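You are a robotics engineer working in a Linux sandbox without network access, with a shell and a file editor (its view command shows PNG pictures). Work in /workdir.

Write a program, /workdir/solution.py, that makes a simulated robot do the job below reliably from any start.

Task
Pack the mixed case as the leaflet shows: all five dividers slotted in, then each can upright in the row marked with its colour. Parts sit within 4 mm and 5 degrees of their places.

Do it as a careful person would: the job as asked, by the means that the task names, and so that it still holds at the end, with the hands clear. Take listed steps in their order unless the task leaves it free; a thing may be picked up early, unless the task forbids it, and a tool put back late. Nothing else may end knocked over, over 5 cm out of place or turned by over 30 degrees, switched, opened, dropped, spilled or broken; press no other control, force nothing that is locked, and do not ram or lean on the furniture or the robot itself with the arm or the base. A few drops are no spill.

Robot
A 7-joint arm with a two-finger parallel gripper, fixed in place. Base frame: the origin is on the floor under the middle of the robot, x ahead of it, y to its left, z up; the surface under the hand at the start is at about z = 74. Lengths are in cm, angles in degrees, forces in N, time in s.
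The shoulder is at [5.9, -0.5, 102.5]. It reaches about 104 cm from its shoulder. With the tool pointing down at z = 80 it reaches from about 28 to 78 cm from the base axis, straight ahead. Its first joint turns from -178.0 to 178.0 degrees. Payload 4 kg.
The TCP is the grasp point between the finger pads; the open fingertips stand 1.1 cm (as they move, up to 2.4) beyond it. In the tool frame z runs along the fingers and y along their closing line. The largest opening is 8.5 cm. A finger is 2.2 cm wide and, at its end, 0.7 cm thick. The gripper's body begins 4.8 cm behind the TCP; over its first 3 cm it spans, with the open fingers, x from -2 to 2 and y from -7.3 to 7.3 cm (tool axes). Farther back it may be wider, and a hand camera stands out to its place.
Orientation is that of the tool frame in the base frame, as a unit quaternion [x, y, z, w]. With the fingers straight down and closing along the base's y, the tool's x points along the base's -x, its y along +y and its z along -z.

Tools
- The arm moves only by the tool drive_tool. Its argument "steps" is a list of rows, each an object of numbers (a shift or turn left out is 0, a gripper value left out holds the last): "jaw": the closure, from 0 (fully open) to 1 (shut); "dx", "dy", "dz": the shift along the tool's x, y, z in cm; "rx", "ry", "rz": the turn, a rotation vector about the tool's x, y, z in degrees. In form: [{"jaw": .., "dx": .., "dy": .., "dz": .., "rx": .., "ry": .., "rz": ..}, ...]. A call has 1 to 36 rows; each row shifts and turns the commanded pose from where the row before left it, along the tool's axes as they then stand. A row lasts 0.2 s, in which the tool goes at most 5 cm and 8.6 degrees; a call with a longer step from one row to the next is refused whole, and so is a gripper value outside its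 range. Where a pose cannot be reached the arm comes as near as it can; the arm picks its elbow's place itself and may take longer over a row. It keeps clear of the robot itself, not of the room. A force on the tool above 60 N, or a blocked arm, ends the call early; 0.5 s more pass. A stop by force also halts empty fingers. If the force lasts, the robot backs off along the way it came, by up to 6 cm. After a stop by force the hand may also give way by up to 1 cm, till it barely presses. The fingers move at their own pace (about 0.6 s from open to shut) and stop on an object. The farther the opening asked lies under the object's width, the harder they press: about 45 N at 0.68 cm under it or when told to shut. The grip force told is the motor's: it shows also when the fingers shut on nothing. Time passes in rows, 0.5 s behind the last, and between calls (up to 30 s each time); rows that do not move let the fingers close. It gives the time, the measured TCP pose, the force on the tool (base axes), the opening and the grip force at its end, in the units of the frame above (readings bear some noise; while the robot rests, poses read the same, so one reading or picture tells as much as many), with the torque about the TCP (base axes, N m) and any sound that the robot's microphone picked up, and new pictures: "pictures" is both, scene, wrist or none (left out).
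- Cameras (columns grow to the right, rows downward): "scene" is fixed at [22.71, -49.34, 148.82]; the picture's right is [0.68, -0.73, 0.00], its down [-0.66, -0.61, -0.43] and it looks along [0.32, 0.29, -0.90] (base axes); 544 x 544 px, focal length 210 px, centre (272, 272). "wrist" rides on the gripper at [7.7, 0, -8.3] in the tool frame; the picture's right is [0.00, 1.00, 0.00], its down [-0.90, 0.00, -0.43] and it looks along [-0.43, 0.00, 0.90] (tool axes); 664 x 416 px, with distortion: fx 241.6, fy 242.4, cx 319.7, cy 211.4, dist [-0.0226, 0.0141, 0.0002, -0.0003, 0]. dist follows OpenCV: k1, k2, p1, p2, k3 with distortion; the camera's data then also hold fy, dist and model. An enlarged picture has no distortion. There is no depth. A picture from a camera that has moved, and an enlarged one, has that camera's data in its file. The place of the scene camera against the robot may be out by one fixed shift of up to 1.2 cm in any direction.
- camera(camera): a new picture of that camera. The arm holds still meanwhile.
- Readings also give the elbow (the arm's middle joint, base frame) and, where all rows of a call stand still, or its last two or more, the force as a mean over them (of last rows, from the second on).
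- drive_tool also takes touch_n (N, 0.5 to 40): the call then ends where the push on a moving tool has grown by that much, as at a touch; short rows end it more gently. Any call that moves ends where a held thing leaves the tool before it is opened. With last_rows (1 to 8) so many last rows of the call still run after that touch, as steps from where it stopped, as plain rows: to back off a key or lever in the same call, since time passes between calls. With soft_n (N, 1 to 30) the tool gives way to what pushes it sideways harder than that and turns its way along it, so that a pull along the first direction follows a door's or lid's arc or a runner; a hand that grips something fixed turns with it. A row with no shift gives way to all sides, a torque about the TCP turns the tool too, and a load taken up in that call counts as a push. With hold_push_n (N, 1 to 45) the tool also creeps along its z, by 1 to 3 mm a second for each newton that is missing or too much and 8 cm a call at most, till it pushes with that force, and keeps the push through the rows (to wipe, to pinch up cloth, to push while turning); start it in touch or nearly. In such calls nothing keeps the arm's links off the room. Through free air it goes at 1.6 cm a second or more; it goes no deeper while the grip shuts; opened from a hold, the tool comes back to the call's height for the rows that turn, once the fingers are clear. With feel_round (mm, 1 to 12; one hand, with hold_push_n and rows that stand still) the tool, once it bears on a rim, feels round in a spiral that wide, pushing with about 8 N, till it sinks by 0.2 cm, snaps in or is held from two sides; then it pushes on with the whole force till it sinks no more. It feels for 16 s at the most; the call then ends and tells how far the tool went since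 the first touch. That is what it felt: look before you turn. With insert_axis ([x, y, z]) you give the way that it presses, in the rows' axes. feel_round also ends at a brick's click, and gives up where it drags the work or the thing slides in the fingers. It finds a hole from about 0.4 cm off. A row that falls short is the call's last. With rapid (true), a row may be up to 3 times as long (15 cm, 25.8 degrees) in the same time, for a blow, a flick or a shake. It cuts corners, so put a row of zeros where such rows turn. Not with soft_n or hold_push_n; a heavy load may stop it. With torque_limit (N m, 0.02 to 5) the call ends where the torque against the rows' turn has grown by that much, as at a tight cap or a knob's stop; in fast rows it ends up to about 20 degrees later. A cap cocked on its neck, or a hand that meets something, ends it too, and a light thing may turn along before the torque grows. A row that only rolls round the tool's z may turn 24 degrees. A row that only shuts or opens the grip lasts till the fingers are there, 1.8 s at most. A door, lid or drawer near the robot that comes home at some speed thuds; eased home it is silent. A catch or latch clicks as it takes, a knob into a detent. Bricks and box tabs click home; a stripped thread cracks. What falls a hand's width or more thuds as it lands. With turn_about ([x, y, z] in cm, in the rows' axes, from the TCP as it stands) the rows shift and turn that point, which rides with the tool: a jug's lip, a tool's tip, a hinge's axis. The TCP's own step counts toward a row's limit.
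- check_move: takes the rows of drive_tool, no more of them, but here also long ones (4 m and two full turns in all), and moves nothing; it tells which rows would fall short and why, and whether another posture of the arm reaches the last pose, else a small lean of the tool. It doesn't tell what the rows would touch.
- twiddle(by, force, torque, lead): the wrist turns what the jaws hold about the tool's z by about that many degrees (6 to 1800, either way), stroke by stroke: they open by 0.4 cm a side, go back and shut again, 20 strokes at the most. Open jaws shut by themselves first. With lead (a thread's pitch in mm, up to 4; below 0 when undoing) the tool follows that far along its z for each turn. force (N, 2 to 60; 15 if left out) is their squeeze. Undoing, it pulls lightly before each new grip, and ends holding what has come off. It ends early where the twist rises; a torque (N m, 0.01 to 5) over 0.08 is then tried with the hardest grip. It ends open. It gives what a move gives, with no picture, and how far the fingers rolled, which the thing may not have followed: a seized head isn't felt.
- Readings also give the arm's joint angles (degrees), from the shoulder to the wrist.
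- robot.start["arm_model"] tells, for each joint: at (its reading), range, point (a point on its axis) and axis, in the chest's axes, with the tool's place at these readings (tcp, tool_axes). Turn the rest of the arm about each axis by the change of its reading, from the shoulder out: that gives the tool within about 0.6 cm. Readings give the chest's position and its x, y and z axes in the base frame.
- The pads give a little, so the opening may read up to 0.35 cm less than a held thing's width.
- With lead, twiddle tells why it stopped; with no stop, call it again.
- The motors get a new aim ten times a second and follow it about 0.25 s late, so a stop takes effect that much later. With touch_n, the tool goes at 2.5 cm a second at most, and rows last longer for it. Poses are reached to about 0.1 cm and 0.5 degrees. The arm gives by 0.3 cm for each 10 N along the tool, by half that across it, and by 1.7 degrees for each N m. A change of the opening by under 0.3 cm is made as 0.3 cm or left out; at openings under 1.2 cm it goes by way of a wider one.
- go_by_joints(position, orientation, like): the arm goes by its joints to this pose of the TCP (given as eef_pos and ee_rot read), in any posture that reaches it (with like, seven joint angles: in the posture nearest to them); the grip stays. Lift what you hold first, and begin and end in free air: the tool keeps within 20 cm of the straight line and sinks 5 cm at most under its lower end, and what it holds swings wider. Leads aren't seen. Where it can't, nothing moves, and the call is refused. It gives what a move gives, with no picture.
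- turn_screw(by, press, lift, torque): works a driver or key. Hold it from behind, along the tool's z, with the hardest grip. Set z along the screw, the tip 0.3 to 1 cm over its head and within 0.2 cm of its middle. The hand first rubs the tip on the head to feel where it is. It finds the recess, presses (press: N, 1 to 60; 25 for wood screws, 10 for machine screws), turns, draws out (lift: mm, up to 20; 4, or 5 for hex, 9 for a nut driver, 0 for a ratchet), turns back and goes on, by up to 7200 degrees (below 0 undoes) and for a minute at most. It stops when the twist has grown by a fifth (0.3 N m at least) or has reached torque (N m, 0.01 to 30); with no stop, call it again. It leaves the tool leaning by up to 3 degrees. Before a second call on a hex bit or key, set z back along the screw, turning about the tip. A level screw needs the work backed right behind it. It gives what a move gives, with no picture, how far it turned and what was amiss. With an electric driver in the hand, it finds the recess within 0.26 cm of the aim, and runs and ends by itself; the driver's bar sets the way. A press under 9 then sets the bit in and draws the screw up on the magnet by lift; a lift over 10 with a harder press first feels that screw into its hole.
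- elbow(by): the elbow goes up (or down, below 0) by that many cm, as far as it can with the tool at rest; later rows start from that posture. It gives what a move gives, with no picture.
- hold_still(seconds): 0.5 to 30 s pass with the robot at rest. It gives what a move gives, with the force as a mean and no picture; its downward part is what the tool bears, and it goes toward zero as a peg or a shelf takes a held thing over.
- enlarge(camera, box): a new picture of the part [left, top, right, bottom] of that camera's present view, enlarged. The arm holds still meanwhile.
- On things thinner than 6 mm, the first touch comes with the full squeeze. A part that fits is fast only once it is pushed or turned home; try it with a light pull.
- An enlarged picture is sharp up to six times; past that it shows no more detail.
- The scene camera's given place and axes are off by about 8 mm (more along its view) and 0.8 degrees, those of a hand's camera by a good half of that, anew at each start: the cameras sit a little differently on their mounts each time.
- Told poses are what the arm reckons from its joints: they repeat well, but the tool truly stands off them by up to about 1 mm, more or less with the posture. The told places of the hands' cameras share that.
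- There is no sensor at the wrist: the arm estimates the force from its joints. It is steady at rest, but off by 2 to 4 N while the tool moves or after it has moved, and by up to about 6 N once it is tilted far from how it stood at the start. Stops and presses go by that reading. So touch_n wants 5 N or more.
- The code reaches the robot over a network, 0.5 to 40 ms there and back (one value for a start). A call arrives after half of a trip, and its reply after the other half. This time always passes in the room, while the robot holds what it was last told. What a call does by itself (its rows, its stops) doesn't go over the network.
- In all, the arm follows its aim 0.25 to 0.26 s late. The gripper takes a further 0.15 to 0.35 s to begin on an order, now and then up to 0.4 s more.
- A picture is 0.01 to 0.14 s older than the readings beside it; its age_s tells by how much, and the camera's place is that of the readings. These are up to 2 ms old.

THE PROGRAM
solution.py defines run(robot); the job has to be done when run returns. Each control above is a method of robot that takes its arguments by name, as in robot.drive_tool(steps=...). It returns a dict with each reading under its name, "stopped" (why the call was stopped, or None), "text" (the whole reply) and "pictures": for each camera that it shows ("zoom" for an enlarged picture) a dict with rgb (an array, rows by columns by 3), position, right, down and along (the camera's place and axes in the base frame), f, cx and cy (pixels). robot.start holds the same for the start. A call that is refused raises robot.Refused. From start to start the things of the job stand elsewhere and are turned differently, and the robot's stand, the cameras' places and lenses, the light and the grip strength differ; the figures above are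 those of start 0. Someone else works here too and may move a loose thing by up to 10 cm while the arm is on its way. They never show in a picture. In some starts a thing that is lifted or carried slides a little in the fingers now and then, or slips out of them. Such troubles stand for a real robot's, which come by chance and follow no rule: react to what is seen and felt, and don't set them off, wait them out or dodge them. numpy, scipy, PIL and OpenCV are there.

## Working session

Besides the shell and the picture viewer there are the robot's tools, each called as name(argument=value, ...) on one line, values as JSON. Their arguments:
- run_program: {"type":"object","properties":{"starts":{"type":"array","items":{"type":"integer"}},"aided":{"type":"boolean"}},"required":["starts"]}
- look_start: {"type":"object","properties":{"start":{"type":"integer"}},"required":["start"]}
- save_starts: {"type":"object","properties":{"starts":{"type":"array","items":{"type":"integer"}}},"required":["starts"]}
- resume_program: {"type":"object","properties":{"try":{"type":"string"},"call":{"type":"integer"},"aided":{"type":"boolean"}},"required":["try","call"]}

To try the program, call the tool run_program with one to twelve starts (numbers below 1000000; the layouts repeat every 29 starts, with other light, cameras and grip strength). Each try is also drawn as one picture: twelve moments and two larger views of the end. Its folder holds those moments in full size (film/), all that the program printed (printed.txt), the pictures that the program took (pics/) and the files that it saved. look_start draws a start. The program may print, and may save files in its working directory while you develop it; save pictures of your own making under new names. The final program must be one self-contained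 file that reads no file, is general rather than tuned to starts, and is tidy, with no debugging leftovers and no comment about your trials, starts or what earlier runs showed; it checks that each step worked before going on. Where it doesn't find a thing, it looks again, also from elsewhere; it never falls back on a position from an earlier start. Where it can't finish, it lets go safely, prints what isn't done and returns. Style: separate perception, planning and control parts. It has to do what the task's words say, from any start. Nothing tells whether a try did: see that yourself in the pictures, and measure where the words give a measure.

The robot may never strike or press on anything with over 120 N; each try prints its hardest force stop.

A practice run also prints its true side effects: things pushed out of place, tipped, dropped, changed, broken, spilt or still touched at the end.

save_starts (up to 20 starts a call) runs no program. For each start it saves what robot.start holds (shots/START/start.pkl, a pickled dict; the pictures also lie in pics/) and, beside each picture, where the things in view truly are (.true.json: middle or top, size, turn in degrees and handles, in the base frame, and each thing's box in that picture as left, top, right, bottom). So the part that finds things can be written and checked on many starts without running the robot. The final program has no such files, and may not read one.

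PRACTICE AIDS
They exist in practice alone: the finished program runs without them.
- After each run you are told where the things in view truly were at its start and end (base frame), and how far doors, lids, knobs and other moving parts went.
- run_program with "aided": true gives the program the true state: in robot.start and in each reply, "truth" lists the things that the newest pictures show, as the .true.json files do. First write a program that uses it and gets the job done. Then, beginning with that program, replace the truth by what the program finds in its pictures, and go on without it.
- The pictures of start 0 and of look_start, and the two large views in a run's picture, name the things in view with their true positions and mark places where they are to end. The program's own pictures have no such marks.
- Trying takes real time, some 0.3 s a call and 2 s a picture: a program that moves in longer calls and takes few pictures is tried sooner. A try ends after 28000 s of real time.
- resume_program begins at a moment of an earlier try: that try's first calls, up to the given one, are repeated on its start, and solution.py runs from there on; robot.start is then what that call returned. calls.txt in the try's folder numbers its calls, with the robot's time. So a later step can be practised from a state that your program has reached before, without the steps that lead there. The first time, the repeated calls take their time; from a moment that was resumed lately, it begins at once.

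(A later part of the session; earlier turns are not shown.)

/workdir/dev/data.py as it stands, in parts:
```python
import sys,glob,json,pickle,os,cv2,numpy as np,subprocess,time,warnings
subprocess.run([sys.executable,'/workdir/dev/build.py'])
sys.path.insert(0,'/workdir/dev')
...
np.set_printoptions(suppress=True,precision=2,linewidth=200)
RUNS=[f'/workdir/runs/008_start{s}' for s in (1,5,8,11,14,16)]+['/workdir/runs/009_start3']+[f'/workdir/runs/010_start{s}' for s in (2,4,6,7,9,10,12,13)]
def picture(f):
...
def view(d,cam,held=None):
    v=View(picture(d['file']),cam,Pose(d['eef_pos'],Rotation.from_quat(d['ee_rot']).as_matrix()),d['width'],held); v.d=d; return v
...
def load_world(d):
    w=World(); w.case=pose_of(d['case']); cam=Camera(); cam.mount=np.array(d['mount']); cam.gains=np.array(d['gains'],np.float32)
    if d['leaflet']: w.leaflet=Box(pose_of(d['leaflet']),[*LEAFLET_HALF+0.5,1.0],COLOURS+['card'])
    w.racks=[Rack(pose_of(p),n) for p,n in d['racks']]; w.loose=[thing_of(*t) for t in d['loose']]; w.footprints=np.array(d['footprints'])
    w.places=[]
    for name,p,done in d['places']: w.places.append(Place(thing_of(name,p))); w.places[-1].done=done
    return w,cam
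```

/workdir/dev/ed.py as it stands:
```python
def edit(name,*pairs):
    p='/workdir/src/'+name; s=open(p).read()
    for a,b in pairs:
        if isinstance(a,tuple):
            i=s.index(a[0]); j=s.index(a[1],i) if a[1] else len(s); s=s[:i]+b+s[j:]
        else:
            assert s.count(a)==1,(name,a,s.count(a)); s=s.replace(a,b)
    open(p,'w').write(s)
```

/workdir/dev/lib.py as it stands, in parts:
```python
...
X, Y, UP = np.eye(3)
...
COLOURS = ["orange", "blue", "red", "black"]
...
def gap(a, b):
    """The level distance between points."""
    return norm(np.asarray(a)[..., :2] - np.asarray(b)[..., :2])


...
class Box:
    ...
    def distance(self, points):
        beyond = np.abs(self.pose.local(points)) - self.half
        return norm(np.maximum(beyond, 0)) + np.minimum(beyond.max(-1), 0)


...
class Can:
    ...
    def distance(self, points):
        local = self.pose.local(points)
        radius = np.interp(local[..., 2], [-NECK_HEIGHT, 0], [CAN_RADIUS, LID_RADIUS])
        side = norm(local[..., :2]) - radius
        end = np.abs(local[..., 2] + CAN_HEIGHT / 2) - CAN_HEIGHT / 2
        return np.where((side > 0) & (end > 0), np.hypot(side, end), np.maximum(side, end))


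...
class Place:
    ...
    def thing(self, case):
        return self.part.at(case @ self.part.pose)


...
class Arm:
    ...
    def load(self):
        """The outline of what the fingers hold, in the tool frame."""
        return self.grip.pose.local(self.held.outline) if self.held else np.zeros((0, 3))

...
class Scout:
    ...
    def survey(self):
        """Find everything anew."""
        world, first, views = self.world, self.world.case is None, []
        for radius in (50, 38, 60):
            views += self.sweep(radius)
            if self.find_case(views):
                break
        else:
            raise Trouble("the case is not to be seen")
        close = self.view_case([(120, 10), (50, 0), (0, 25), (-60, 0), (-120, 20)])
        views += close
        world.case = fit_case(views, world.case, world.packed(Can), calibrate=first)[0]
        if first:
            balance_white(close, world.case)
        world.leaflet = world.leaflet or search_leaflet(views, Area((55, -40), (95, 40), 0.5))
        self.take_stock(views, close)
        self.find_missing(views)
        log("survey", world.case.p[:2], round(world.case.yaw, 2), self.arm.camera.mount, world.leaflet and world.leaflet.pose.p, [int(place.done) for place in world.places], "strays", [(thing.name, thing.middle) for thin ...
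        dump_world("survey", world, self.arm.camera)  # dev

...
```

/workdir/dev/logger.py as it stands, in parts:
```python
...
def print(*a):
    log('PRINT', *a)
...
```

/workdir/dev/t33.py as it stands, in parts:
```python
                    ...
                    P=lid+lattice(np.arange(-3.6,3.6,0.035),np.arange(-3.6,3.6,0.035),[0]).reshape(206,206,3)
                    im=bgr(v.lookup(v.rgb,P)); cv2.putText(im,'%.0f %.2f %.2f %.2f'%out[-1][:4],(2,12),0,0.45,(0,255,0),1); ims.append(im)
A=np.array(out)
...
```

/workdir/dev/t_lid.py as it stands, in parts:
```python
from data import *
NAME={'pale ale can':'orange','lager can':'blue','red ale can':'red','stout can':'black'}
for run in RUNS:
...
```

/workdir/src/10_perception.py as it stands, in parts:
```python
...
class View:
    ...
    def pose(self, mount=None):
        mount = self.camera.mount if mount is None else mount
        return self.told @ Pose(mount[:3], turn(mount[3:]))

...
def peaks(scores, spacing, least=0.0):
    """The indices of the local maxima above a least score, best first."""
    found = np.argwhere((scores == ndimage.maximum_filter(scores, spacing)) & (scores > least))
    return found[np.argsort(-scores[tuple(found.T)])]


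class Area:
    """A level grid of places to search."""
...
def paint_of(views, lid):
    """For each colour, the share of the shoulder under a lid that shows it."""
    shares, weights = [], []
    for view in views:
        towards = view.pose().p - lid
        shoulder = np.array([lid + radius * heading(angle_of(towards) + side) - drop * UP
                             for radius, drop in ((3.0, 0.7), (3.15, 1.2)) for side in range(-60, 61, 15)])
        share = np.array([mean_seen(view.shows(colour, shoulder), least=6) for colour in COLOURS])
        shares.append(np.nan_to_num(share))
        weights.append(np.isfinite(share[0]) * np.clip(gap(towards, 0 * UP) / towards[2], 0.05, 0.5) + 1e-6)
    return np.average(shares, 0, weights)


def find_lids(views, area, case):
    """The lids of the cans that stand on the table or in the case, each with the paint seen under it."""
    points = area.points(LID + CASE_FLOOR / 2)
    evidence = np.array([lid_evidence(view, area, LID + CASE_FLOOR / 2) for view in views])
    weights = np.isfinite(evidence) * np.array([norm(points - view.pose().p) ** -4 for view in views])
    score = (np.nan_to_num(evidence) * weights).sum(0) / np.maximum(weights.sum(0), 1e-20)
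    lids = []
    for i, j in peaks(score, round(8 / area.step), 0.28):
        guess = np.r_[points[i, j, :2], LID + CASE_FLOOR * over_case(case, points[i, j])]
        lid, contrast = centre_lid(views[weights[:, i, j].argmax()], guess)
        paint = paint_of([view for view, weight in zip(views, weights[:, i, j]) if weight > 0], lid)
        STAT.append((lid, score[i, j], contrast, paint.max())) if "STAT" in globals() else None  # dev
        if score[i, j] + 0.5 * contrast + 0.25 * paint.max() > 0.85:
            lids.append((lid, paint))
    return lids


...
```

```bash
cd /workdir/dev; cat > /tmp/e.py <<'E'
import sys; sys.path.insert(0,'/workdir/dev')
from ed import edit
edit('10_perception.py',
('''        paint = paint_of([view for view, weight in zip(views, weights[:, i, j]) if weight > 0], lid)
''','''        paint = paint_of(views, lid)
'''),
('''        weights.append(np.isfinite(share[0]) * np.clip(gap(towards, 0 * UP) / towards[2], 0.05, 0.5) + 1e-6)
''','''        slant = gap(towards, 0 * UP) / towards[2]
        weights.append(np.isfinite(share[0]) * np.interp(slant, [0, 0.1, 0.5, 1.0, 1.6], [0.02, 0.05, 0.5, 0.4, 0]) + 1e-6)
'''),
('''score[i, j] + 0.5 * contrast + 0.25 * paint.max() > 0.85''','''score[i, j] + 0.25 * contrast + 0.25 * paint.max() > 0.63'''),
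('contrast, paint.max())) if "STAT"','contrast, paint)) if "STAT"'))
E
python3 /tmp/e.py; cat > t32.py <<'E'
"""find_lids on the recorded surveys: numbers of true and false peaks."""
from data import *
import lib
NAME={'pale ale can':0,'lager can':1,'red ale can':2,'stout can':3}
out=[]
for run in sorted(sum([glob.glob('/workdir/runs/'+a) for a in sys.argv[2:]],[])):
    D=load(run); idx=[i for i,d in enumerate(D) if d.get('note')=='survey' and 'case' in d]
    for i in idx[:int(sys.argv[1])]:
        w,cam=load_world(D[i]); E=[]
        for e in D[:i][::-1]:
            if e.get('note') in ('pick','survey'): break
            if 'file' in e and 'survey' in e['by'] and 'find_missing' not in e['by']: E.append(e)
        E=E[::-1]; V=[view(e,cam) for e in E]; lib.STAT=[]
        find_lids(V, Area((18, -88), (98, 72), 0.2), w.case)
        T=[t for e in E for t in e['truth'] if t['name'].endswith(' can') and t['tilt']<3]
        known=[t for t in w.loose if isinstance(t,Can) and t.standing]+[p.thing(w.case) for p in w.places[5:] if p.done]
        for lid,s,c,p in lib.STAT:
            col=[NAME[t['name']] for t in T if gap(lid,np.array(t['centre']))<1]+[COLOURS.index(k.colour) for k in known if gap(lid,k.pose.p)<1]
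            true=bool(col); margin=p[col[0]]-np.delete(p,col[0]).max() if true else 0
            tot=s+0.25*c+0.25*p.max(); ld=w.leaflet.distance(lid) if w.leaflet else 99
            out.append((true,s,c,p.max(),tot,margin,ld))
            if (true and (tot<0.8 or margin<0.35)) or (not true and ld>3): print(run[14:],D[i]['n'],true,lid.round(1),'%.2f %.2f'%(s,c),p,'tot %.2f leaflet %.1f'%(tot,ld),flush=True)
A=np.array(out,float)
for t in (1,0): print(t,(A[:,0]==t).sum(),*[np.percentile(A[A[:,0]==t,k],[0,2,10,50,90,100]).round(2) for k in range(1,7)],sep='\n  ')
E
(python3 t32.py 3 '019*' '020*' > /tmp/a.txt 2>&1 & python3 t32.py 4 '021*' > /tmp/b.txt 2>&1; wait); cat /tmp/a.txt /tmp/b.txt
```

```text
019_start1 26 False [89.6 11.9 89.7] 0.39 0.41 [0.   0.   0.   0.07] tot 0.51 leaflet 4.6
019_start1 26 False [71.2 -9.7 89.7] 0.28 0.29 [0.   0.   0.   0.16] tot 0.40 leaflet 9.3
019_start1 249 False [89.4 11.8 89.7] 0.39 0.42 [0.   0.   0.   0.21] tot 0.55 leaflet 4.5
019_start1 249 True [47.2 19.6 89.7] 0.37 0.31 [0.   0.55 0.   0.05] tot 0.59 leaflet 30.1
019_start1 285 False [89.4 11.9 89.7] 0.39 0.41 [0.  0.  0.  0.2] tot 0.54 leaflet 4.5
019_start1 285 False [47.2 19.5 89.7] 0.36 0.30 [0.   0.59 0.   0.04] tot 0.59 leaflet 30.1
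019_start10 26 False [88.7  9.3 89.7] 0.42 0.32 [0. 0. 0. 0.] tot 0.50 leaflet 9.2
019_start10 26 False [87.9 17.6 89.7] 0.32 0.21 [0. 0. 0. 0.] tot 0.37 leaflet 9.6
019_start10 136 False [88.7  9.4 89.7] 0.43 0.33 [0.   0.   0.   0.01] tot 0.52 leaflet 9.2
019_start10 136 False [87.7 16.8 89.7] 0.34 0.22 [0. 0. 0. 0.] tot 0.39 leaflet 9.3
019_start10 206 False [88.7  9.2 89.7] 0.42 0.34 [0. 0. 0. 0.] tot 0.50 leaflet 9.2
019_start10 206 False [88.3 15.4 89.7] 0.32 0.18 [0.   0.   0.   0.03] tot 0.37 leaflet 9.6
019_start10 206 False [ 68.4 -21.4  89.7] 0.29 0.20 [0.   0.   0.   0.04] tot 0.36 leaflet 9.9
019_start11 26 False [90.5 16.2 89.7] 0.39 0.37 [0.   0.   0.   0.17] tot 0.53 leaflet 4.2
019_start11 199 False [90.5 16.2 89.7] 0.39 0.36 [0.   0.   0.   0.27] tot 0.55 leaflet 4.2
019_start11 250 False [90.6 16.3 89.7] 0.37 0.38 [0.   0.   0.01 0.34] tot 0.56 leaflet 4.3
019_start12 26 False [91.5 21.5 89.7] 0.40 0.37 [0.  0.  0.  0.1] tot 0.51 leaflet 4.3
019_start12 182 False [91.8 21.6 89.7] 0.38 0.37 [0.   0.   0.   0.12] tot 0.50 leaflet 4.5
019_start12 216 False [91.6 21.5 89.7] 0.40 0.39 [0.   0.   0.   0.15] tot 0.53 leaflet 4.4
019_start14 26 False [90.3 -8.4 89.7] 0.41 0.32 [0.   0.   0.   0.01] tot 0.50 leaflet 9.7
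019_start14 26 False [ 89.9 -14.3  89.7] 0.36 0.32 [0.   0.   0.   0.01] tot 0.44 leaflet 9.8
019_start14 160 False [90.5 -8.5 89.7] 0.40 0.33 [0.   0.   0.   0.02] tot 0.49 leaflet 9.9
019_start14 160 False [ 90.1 -14.3  89.7] 0.35 0.33 [0.   0.   0.   0.01] tot 0.44 leaflet 9.9
019_start14 160 False [82.9 -4.  89.7] 0.30 0.37 [0.   0.   0.   0.13] tot 0.42 leaflet 3.1
019_start14 214 False [90.3 -8.6 89.7] 0.41 0.35 [0.   0.   0.   0.02] tot 0.50 leaflet 9.7
019_start14 214 False [ 90.  -14.5  89.7] 0.35 0.32 [0.   0.   0.   0.02] tot 0.44 leaflet 9.8
019_start2 176 False [ 75.8 -19.4  89.7] 0.31 0.21 [0.   0.   0.   0.22] tot 0.42 leaflet 10.1
019_start2 176 False [ 74.9 -30.5  89.7] 0.29 0.21 [0.   0.   0.   0.05] tot 0.35 leaflet 11.8
019_start2 210 False [ 76.4 -20.7  89.7] 0.34 0.22 [0.  0.  0.  0.3] tot 0.47 leaflet 9.6
019_start2 210 True [63.4  9.5 89.7] 0.32 0.19 [0.7 0.  0.  0. ] tot 0.54 leaflet 18.6
019_start6 26 False [90.6 24.8 89.7] 0.33 0.43 [0.   0.   0.01 0.16] tot 0.48 leaflet 4.2
019_start6 160 False [90.6 24.8 89.7] 0.35 0.46 [0.   0.   0.01 0.21] tot 0.51 leaflet 4.2
019_start8 26 False [92.9 10.8 89.7] 0.40 0.40 [0.   0.   0.   0.03] tot 0.50 leaflet 4.6
019_start8 72 False [92.9 10.9 89.7] 0.40 0.40 [0.   0.   0.   0.03] tot 0.51 leaflet 4.5
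019_start8 221 False [92.9 10.9 89.7] 0.40 0.41 [0.   0.   0.01 0.03] tot 0.51 leaflet 4.5
020_start29 26 False [90.7 -0.2 89.7] 0.33 0.41 [0.   0.   0.   0.04] tot 0.45 leaflet 4.2
020_start32 26 False [92.2 -4.9 89.7] 0.36 0.27 [0. 0. 0. 0.] tot 0.43 leaflet 10.1
020_start32 26 False [91.5 -9.9 89.7] 0.32 0.25 [0. 0. 0. 0.] tot 0.38 leaflet 10.0
020_start32 26 False [92.9  1.  89.7] 0.29 0.17 [0. 0. 0. 0.] tot 0.33 leaflet 10.2
020_start33 26 False [94.5 23.4 89.7] 0.46 0.28 [0. 0. 0. 0.] tot 0.53 leaflet 10.7
020_start33 26 False [94.6 17.6 89.7] 0.35 0.33 [0. 0. 0. 0.] tot 0.43 leaflet 10.6
020_start33 26 False [94.3 30.3 89.7] 0.29 0.25 [0. 0. 0. 0.] tot 0.35 leaflet 10.7
020_start33 26 False [86.  26.  89.7] 0.29 0.40 [0.   0.   0.   0.04] tot 0.40 leaflet 3.4
020_start33 429 True [43.1 -8.4 90.1] 0.75 0.96 [0.03 0.   0.37 0.54] tot 1.13 leaflet 33.0
020_start33 429 True [50.2 -8.7 90.1] 0.73 0.94 [0.01 0.   0.36 0.57] tot 1.11 leaflet 26.8
020_start33 429 False [94.7 23.4 89.7] 0.45 0.29 [0. 0. 0. 0.] tot 0.52 leaflet 10.9
020_start33 429 False [94.8 17.6 89.7] 0.34 0.34 [0. 0. 0. 0.] tot 0.42 leaflet 10.7
020_start33 429 False [86.1 26.  89.7] 0.31 0.41 [0.   0.   0.   0.18] tot 0.45 leaflet 3.4
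020_start33 429 False [95.1 29.9 89.7] 0.29 0.18 [0.   0.   0.   0.01] tot 0.34 leaflet 11.3
020_start33 455 True [43.1 -8.3 90.1] 0.77 0.96 [0.04 0.   0.36 0.52] tot 1.14 leaflet 33.0
020_start33 455 True [50.4 -8.7 90.1] 0.74 0.93 [0.01 0.   0.36 0.61] tot 1.12 leaflet 26.7
020_start33 455 False [94.7 23.4 89.7] 0.43 0.29 [0. 0. 0. 0.] tot 0.50 leaflet 10.8
020_start33 455 False [94.8 17.6 89.7] 0.34 0.33 [0. 0. 0. 0.] tot 0.42 leaflet 10.7
020_start33 455 False [86.1 26.  89.7] 0.29 0.40 [0.   0.   0.   0.13] tot 0.42 leaflet 3.5
020_start36 26 False [88.7  9.9 89.7] 0.39 0.43 [0.  0.  0.  0.1] tot 0.52 leaflet 3.8
020_start36 429 True [ 40.3 -13.7  90.1] 0.76 0.98 [0.02 0.   0.45 0.47] tot 1.12 leaflet 34.8
020_start36 429 True [ 47.5 -13.2  90.1] 0.69 0.95 [0.   0.   0.38 0.59] tot 1.07 leaflet 28.5
020_start36 429 False [88.8  9.9 89.7] 0.39 0.43 [0.   0.   0.   0.17] tot 0.54 leaflet 4.0
020_start36 458 True [ 40.3 -13.7  90.1] 0.75 0.98 [0.03 0.   0.45 0.46] tot 1.11 leaflet 34.7
020_start36 458 True [ 47.5 -13.4  90.1] 0.71 0.96 [0.   0.   0.37 0.6 ] tot 1.09 leaflet 28.5
020_start36 458 False [88.6 10.1 89.7] 0.39 0.45 [0.   0.   0.   0.18] tot 0.54 leaflet 3.8
020_start43 26 False [90.2 -8.6 89.7] 0.38 0.28 [0. 0. 0. 0.] tot 0.45 leaflet 9.7
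020_start43 26 False [ 89.5 -14.5  89.7] 0.28 0.28 [0.   0.   0.   0.02] tot 0.36 leaflet 9.4
020_start43 257 False [89.9 -8.6 89.7] 0.37 0.32 [0.   0.   0.   0.02] tot 0.46 leaflet 9.4
020_start43 257 False [ 89.5 -14.5  89.7] 0.31 0.29 [0.   0.   0.   0.03] tot 0.39 leaflet 9.4
020_start43 257 False [ 64.8 -33.8  89.7] 0.31 0.19 [0.   0.   0.   0.12] tot 0.39 leaflet 8.8
020_start43 328 False [90.3 -8.5 89.7] 0.36 0.29 [0.   0.   0.   0.01] tot 0.44 leaflet 9.7
020_start43 328 False [ 89.7 -14.5  89.7] 0.31 0.29 [0.   0.   0.   0.05] tot 0.39 leaflet 9.5
020_start43 328 False [ 64.7 -34.   89.7] 0.30 0.19 [0.   0.   0.   0.12] tot 0.38 leaflet 8.9
020_start44 26 False [94.   4.3 89.7] 0.31 0.22 [0.   0.   0.   0.01] tot 0.37 leaflet 10.7
020_start44 26 False [94.1 -1.7 89.7] 0.30 0.29 [0. 0. 0. 0.] tot 0.38 leaflet 10.6
020_start44 385 True [ 38.2 -20.4  90.1] 0.77 0.99 [0.01 0.   0.49 0.44] tot 1.14 leaflet 36.7
020_start44 385 True [ 37.9 -13.3  90.1] 0.75 0.97 [0.03 0.   0.58 0.34] tot 1.14 leaflet 36.7
020_start44 385 False [94.2 -1.7 89.7] 0.28 0.29 [0.   0.   0.   0.03] tot 0.36 leaflet 10.6
020_start46 26 False [92.9  8.4 89.7] 0.33 0.18 [0. 0. 0. 0.] tot 0.37 leaflet 11.4
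020_start46 26 False [90.8 -2.5 89.7] 0.32 0.23 [0. 0. 0. 0.] tot 0.37 leaflet 9.9
020_start46 26 False [91.   2.4 89.7] 0.31 0.27 [0.   0.   0.   0.01] tot 0.38 leaflet 9.9
020_start46 372 True [ 47.1 -17.   90.1] 0.74 0.96 [0.01 0.   0.36 0.59] tot 1.13 leaflet 25.7
020_start46 372 True [ 40.2 -16.6  90.1] 0.72 0.98 [0.05 0.   0.44 0.44] tot 1.08 leaflet 31.7
020_start46 372 False [92.8  8.3 89.7] 0.34 0.17 [0. 0. 0. 0.] tot 0.38 leaflet 11.3
020_start46 372 False [91.3  2.3 89.7] 0.33 0.26 [0.   0.   0.   0.02] tot 0.40 leaflet 10.2
020_start46 372 False [83.8  7.3 89.7] 0.30 0.42 [0.   0.   0.01 0.13] tot 0.44 leaflet 3.5
020_start47 26 False [94.9 18.4 89.7] 0.40 0.38 [0.   0.   0.   0.17] tot 0.54 leaflet 4.6
1
  586
  [0.32 0.55 0.6  0.69 0.77 0.82]
  [0.19 0.46 0.64 0.83 0.96 1.  ]
  [0.44 0.6  0.83 0.95 0.99 1.  ]
  [0.54 0.95 1.01 1.13 1.23 1.31]
  [-0.25  0.39  0.81  0.95  0.99  1.  ]
  [11.79 13.77 15.87 35.37 49.19 58.94]
0
  76
  [0.28 0.28 0.29 0.34 0.41 0.46]
  [0.17 0.17 0.2  0.32 0.41 0.46]
  [0.   0.   0.   0.03 0.2  0.59]
  [0.33 0.35 0.37 0.43 0.53 0.59]
  [0. 0. 0. 0. 0. 0.]
  [ 2.58  2.69  3.23  9.33 10.71 30.1 ]
021_start30 26 False [89.2 11.4 89.7] 0.39 0.42 [0.   0.   0.   0.08] tot 0.51 leaflet 3.9
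021_start30 65 False [89.2 11.5 89.7] 0.37 0.41 [0.  0.  0.  0.1] tot 0.50 leaflet 3.9
021_start30 136 False [89.2 11.5 89.7] 0.39 0.42 [0.   0.   0.   0.14] tot 0.53 leaflet 3.8
021_start30 198 False [89.3 11.4 89.7] 0.39 0.42 [0.   0.   0.   0.12] tot 0.53 leaflet 3.9
021_start35 26 False [90.7 25.  89.7] 0.34 0.43 [0.   0.   0.   0.01] tot 0.45 leaflet 4.4
021_start35 26 False [72.8 -4.2 89.7] 0.30 0.32 [0.   0.   0.   0.09] tot 0.41 leaflet 9.2
021_start35 26 False [72.7 -8.5 89.7] 0.29 0.24 [0.   0.   0.   0.03] tot 0.36 leaflet 9.3
021_start37 26 False [92.7 10.9 89.7] 0.41 0.41 [0.   0.   0.   0.05] tot 0.52 leaflet 4.4
021_start37 105 False [92.9 10.9 89.7] 0.42 0.42 [0.   0.   0.   0.07] tot 0.54 leaflet 4.5
021_start37 147 False [92.8 10.8 89.7] 0.41 0.41 [0.   0.   0.   0.05] tot 0.53 leaflet 4.4
021_start38 26 False [ 74.6 -29.3  89.7] 0.31 0.24 [0.   0.   0.   0.05] tot 0.38 leaflet 12.0
021_start38 97 False [ 74.6 -29.2  89.7] 0.32 0.22 [0.   0.   0.   0.04] tot 0.38 leaflet 11.9
021_start38 131 False [ 74.6 -29.2  89.7] 0.31 0.23 [0.   0.   0.   0.05] tot 0.38 leaflet 12.0
021_start39 26 False [88.7  9.1 89.7] 0.40 0.34 [0.   0.   0.   0.02] tot 0.49 leaflet 9.6
021_start39 26 False [ 68.3 -21.5  89.7] 0.32 0.21 [0.   0.   0.   0.06] tot 0.39 leaflet 9.6
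021_start39 26 False [88.  17.4 89.7] 0.31 0.22 [0.   0.   0.   0.06] tot 0.38 leaflet 10.1
021_start39 26 False [80.8 12.3 89.7] 0.29 0.34 [0.   0.   0.   0.04] tot 0.38 leaflet 3.2
021_start39 252 False [88.7  9.1 89.7] 0.41 0.32 [0.   0.   0.   0.03] tot 0.49 leaflet 9.6
021_start39 252 False [87.8 16.6 89.7] 0.33 0.22 [0.   0.   0.   0.05] tot 0.40 leaflet 9.7
021_start39 252 False [ 68.4 -22.3  89.7] 0.31 0.20 [0.   0.   0.   0.01] tot 0.36 leaflet 9.6
021_start39 425 False [89.1  9.2 89.7] 0.40 0.28 [0.   0.   0.   0.06] tot 0.49 leaflet 10.0
021_start39 425 False [ 68.3 -22.3  89.7] 0.33 0.21 [0.   0.   0.   0.02] tot 0.39 leaflet 9.6
021_start39 425 False [88.5 15.2 89.7] 0.31 0.19 [0.   0.   0.   0.05] tot 0.37 leaflet 10.2
021_start39 425 False [80.9 12.2 89.7] 0.28 0.33 [0.   0.   0.   0.06] tot 0.38 leaflet 3.3
021_start39 504 True [ 34.1 -13.7  90.1] 0.82 0.99 [0.   0.   0.32 0.65] tot 1.23 leaflet 38.3
021_start39 504 False [89.1  9.2 89.7] 0.39 0.31 [0.   0.   0.   0.06] tot 0.48 leaflet 10.0
021_start39 504 False [ 68.2 -21.5  89.7] 0.33 0.21 [0.   0.   0.   0.04] tot 0.39 leaflet 9.6
021_start39 504 False [88.2 17.4 89.7] 0.31 0.22 [0.   0.   0.   0.06] tot 0.38 leaflet 10.2
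021_start39 504 False [80.9 12.3 89.7] 0.28 0.31 [0.   0.   0.   0.05] tot 0.38 leaflet 3.3
021_start40 26 False [90.3 16.6 89.7] 0.39 0.35 [0.  0.  0.  0.1] tot 0.50 leaflet 4.1
021_start40 64 False [90.8 16.5 89.7] 0.38 0.34 [0.   0.03 0.03 0.05] tot 0.47 leaflet 4.4
021_start40 135 False [90.2 16.2 89.7] 0.39 0.37 [0.   0.   0.   0.11] tot 0.51 leaflet 3.9
021_start40 201 False [90.5 16.3 89.7] 0.38 0.35 [0.   0.   0.   0.14] tot 0.50 leaflet 4.2
021_start41 26 False [91.7 21.4 89.7] 0.37 0.36 [0.   0.   0.01 0.11] tot 0.49 leaflet 4.5
021_start41 185 False [91.3 20.5 89.7] 0.37 0.35 [0.   0.   0.   0.21] tot 0.51 leaflet 4.1
021_start41 227 False [91.2 20.5 89.7] 0.37 0.37 [0.   0.   0.   0.23] tot 0.52 leaflet 4.0
021_start41 344 False [91.3 20.5 89.7] 0.37 0.36 [0.   0.   0.   0.22] tot 0.51 leaflet 4.1
021_start45 26 False [91.6  4.8 89.7] 0.36 0.27 [0. 0. 0. 0.] tot 0.43 leaflet 10.3
021_start45 26 False [91.7 -1.  89.7] 0.34 0.31 [0.   0.   0.   0.01] tot 0.43 leaflet 10.1
021_start45 26 False [ 68.3 -27.1  89.7] 0.30 0.25 [0.   0.   0.   0.03] tot 0.37 leaflet 9.7
021_start45 256 False [91.7  4.9 89.7] 0.36 0.25 [0. 0. 0. 0.] tot 0.43 leaflet 10.4
021_start45 256 False [ 68.5 -27.1  89.7] 0.33 0.24 [0.   0.   0.   0.03] tot 0.39 leaflet 9.6
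021_start45 256 False [92.  -1.2 89.7] 0.33 0.31 [0. 0. 0. 0.] tot 0.41 leaflet 10.4
021_start45 358 False [91.6  4.9 89.7] 0.36 0.26 [0. 0. 0. 0.] tot 0.42 leaflet 10.4
021_start45 358 False [92.3 -3.4 89.7] 0.33 0.17 [0. 0. 0. 0.] tot 0.37 leaflet 10.4
021_start45 358 False [ 68.4 -27.2  89.7] 0.31 0.25 [0.   0.   0.   0.02] tot 0.38 leaflet 9.6
021_start45 465 False [91.3  4.8 89.7] 0.36 0.25 [0. 0. 0. 0.] tot 0.42 leaflet 10.1
021_start45 465 False [91.9 -1.2 89.7] 0.35 0.31 [0. 0. 0. 0.] tot 0.43 leaflet 10.3
021_start45 465 False [ 68.3 -27.1  89.7] 0.32 0.25 [0.   0.   0.   0.02] tot 0.38 leaflet 9.7
021_start48 42 False [92.1  7.6 89.7] 0.35 0.12 [0. 0. 0. 0.] tot 0.37 leaflet 11.1
021_start48 42 False [88.6 -0.6 89.7] 0.34 0.24 [0. 0. 0. 0.] tot 0.40 leaflet 9.0
021_start48 216 False [92.1  7.5 89.7] 0.33 0.12 [0. 0. 0. 0.] tot 0.36 leaflet 11.1
021_start48 216 False [88.6 -0.6 89.7] 0.32 0.23 [0. 0. 0. 0.] tot 0.38 leaflet 9.1
021_start48 322 False [92.3  7.5 89.7] 0.34 0.13 [0. 0. 0. 0.] tot 0.37 leaflet 11.2
021_start48 322 False [88.5 -0.6 89.7] 0.34 0.23 [0. 0. 0. 0.] tot 0.40 leaflet 9.0
021_start48 482 False [92.2  7.6 89.7] 0.35 0.11 [0. 0. 0. 0.] tot 0.38 leaflet 11.1
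021_start48 482 False [88.6 -0.7 89.7] 0.31 0.23 [0. 0. 0. 0.] tot 0.37 leaflet 9.1
1
  402
  [0.5  0.55 0.6  0.68 0.75 0.85]
  [0.2  0.37 0.6  0.83 0.93 1.  ]
  [0.65 0.75 0.84 0.96 0.99 1.  ]
  [0.83 0.91 1.   1.12 1.21 1.35]
  [0.32 0.75 0.84 0.96 0.99 1.  ]
  [12.22 14.18 16.16 36.87 48.68 58.6 ]
0
  56
  [0.28 0.28 0.31 0.34 0.39 0.42]
  [0.11 0.12 0.2  0.27 0.41 0.43]
  [0.   0.   0.   0.04 0.12 0.23]
  [0.36 0.36 0.37 0.4  0.52 0.54]
  [0. 0. 0. 0. 0. 0.]
  [ 3.21  3.3   3.91  9.6  11.06 11.97]
```

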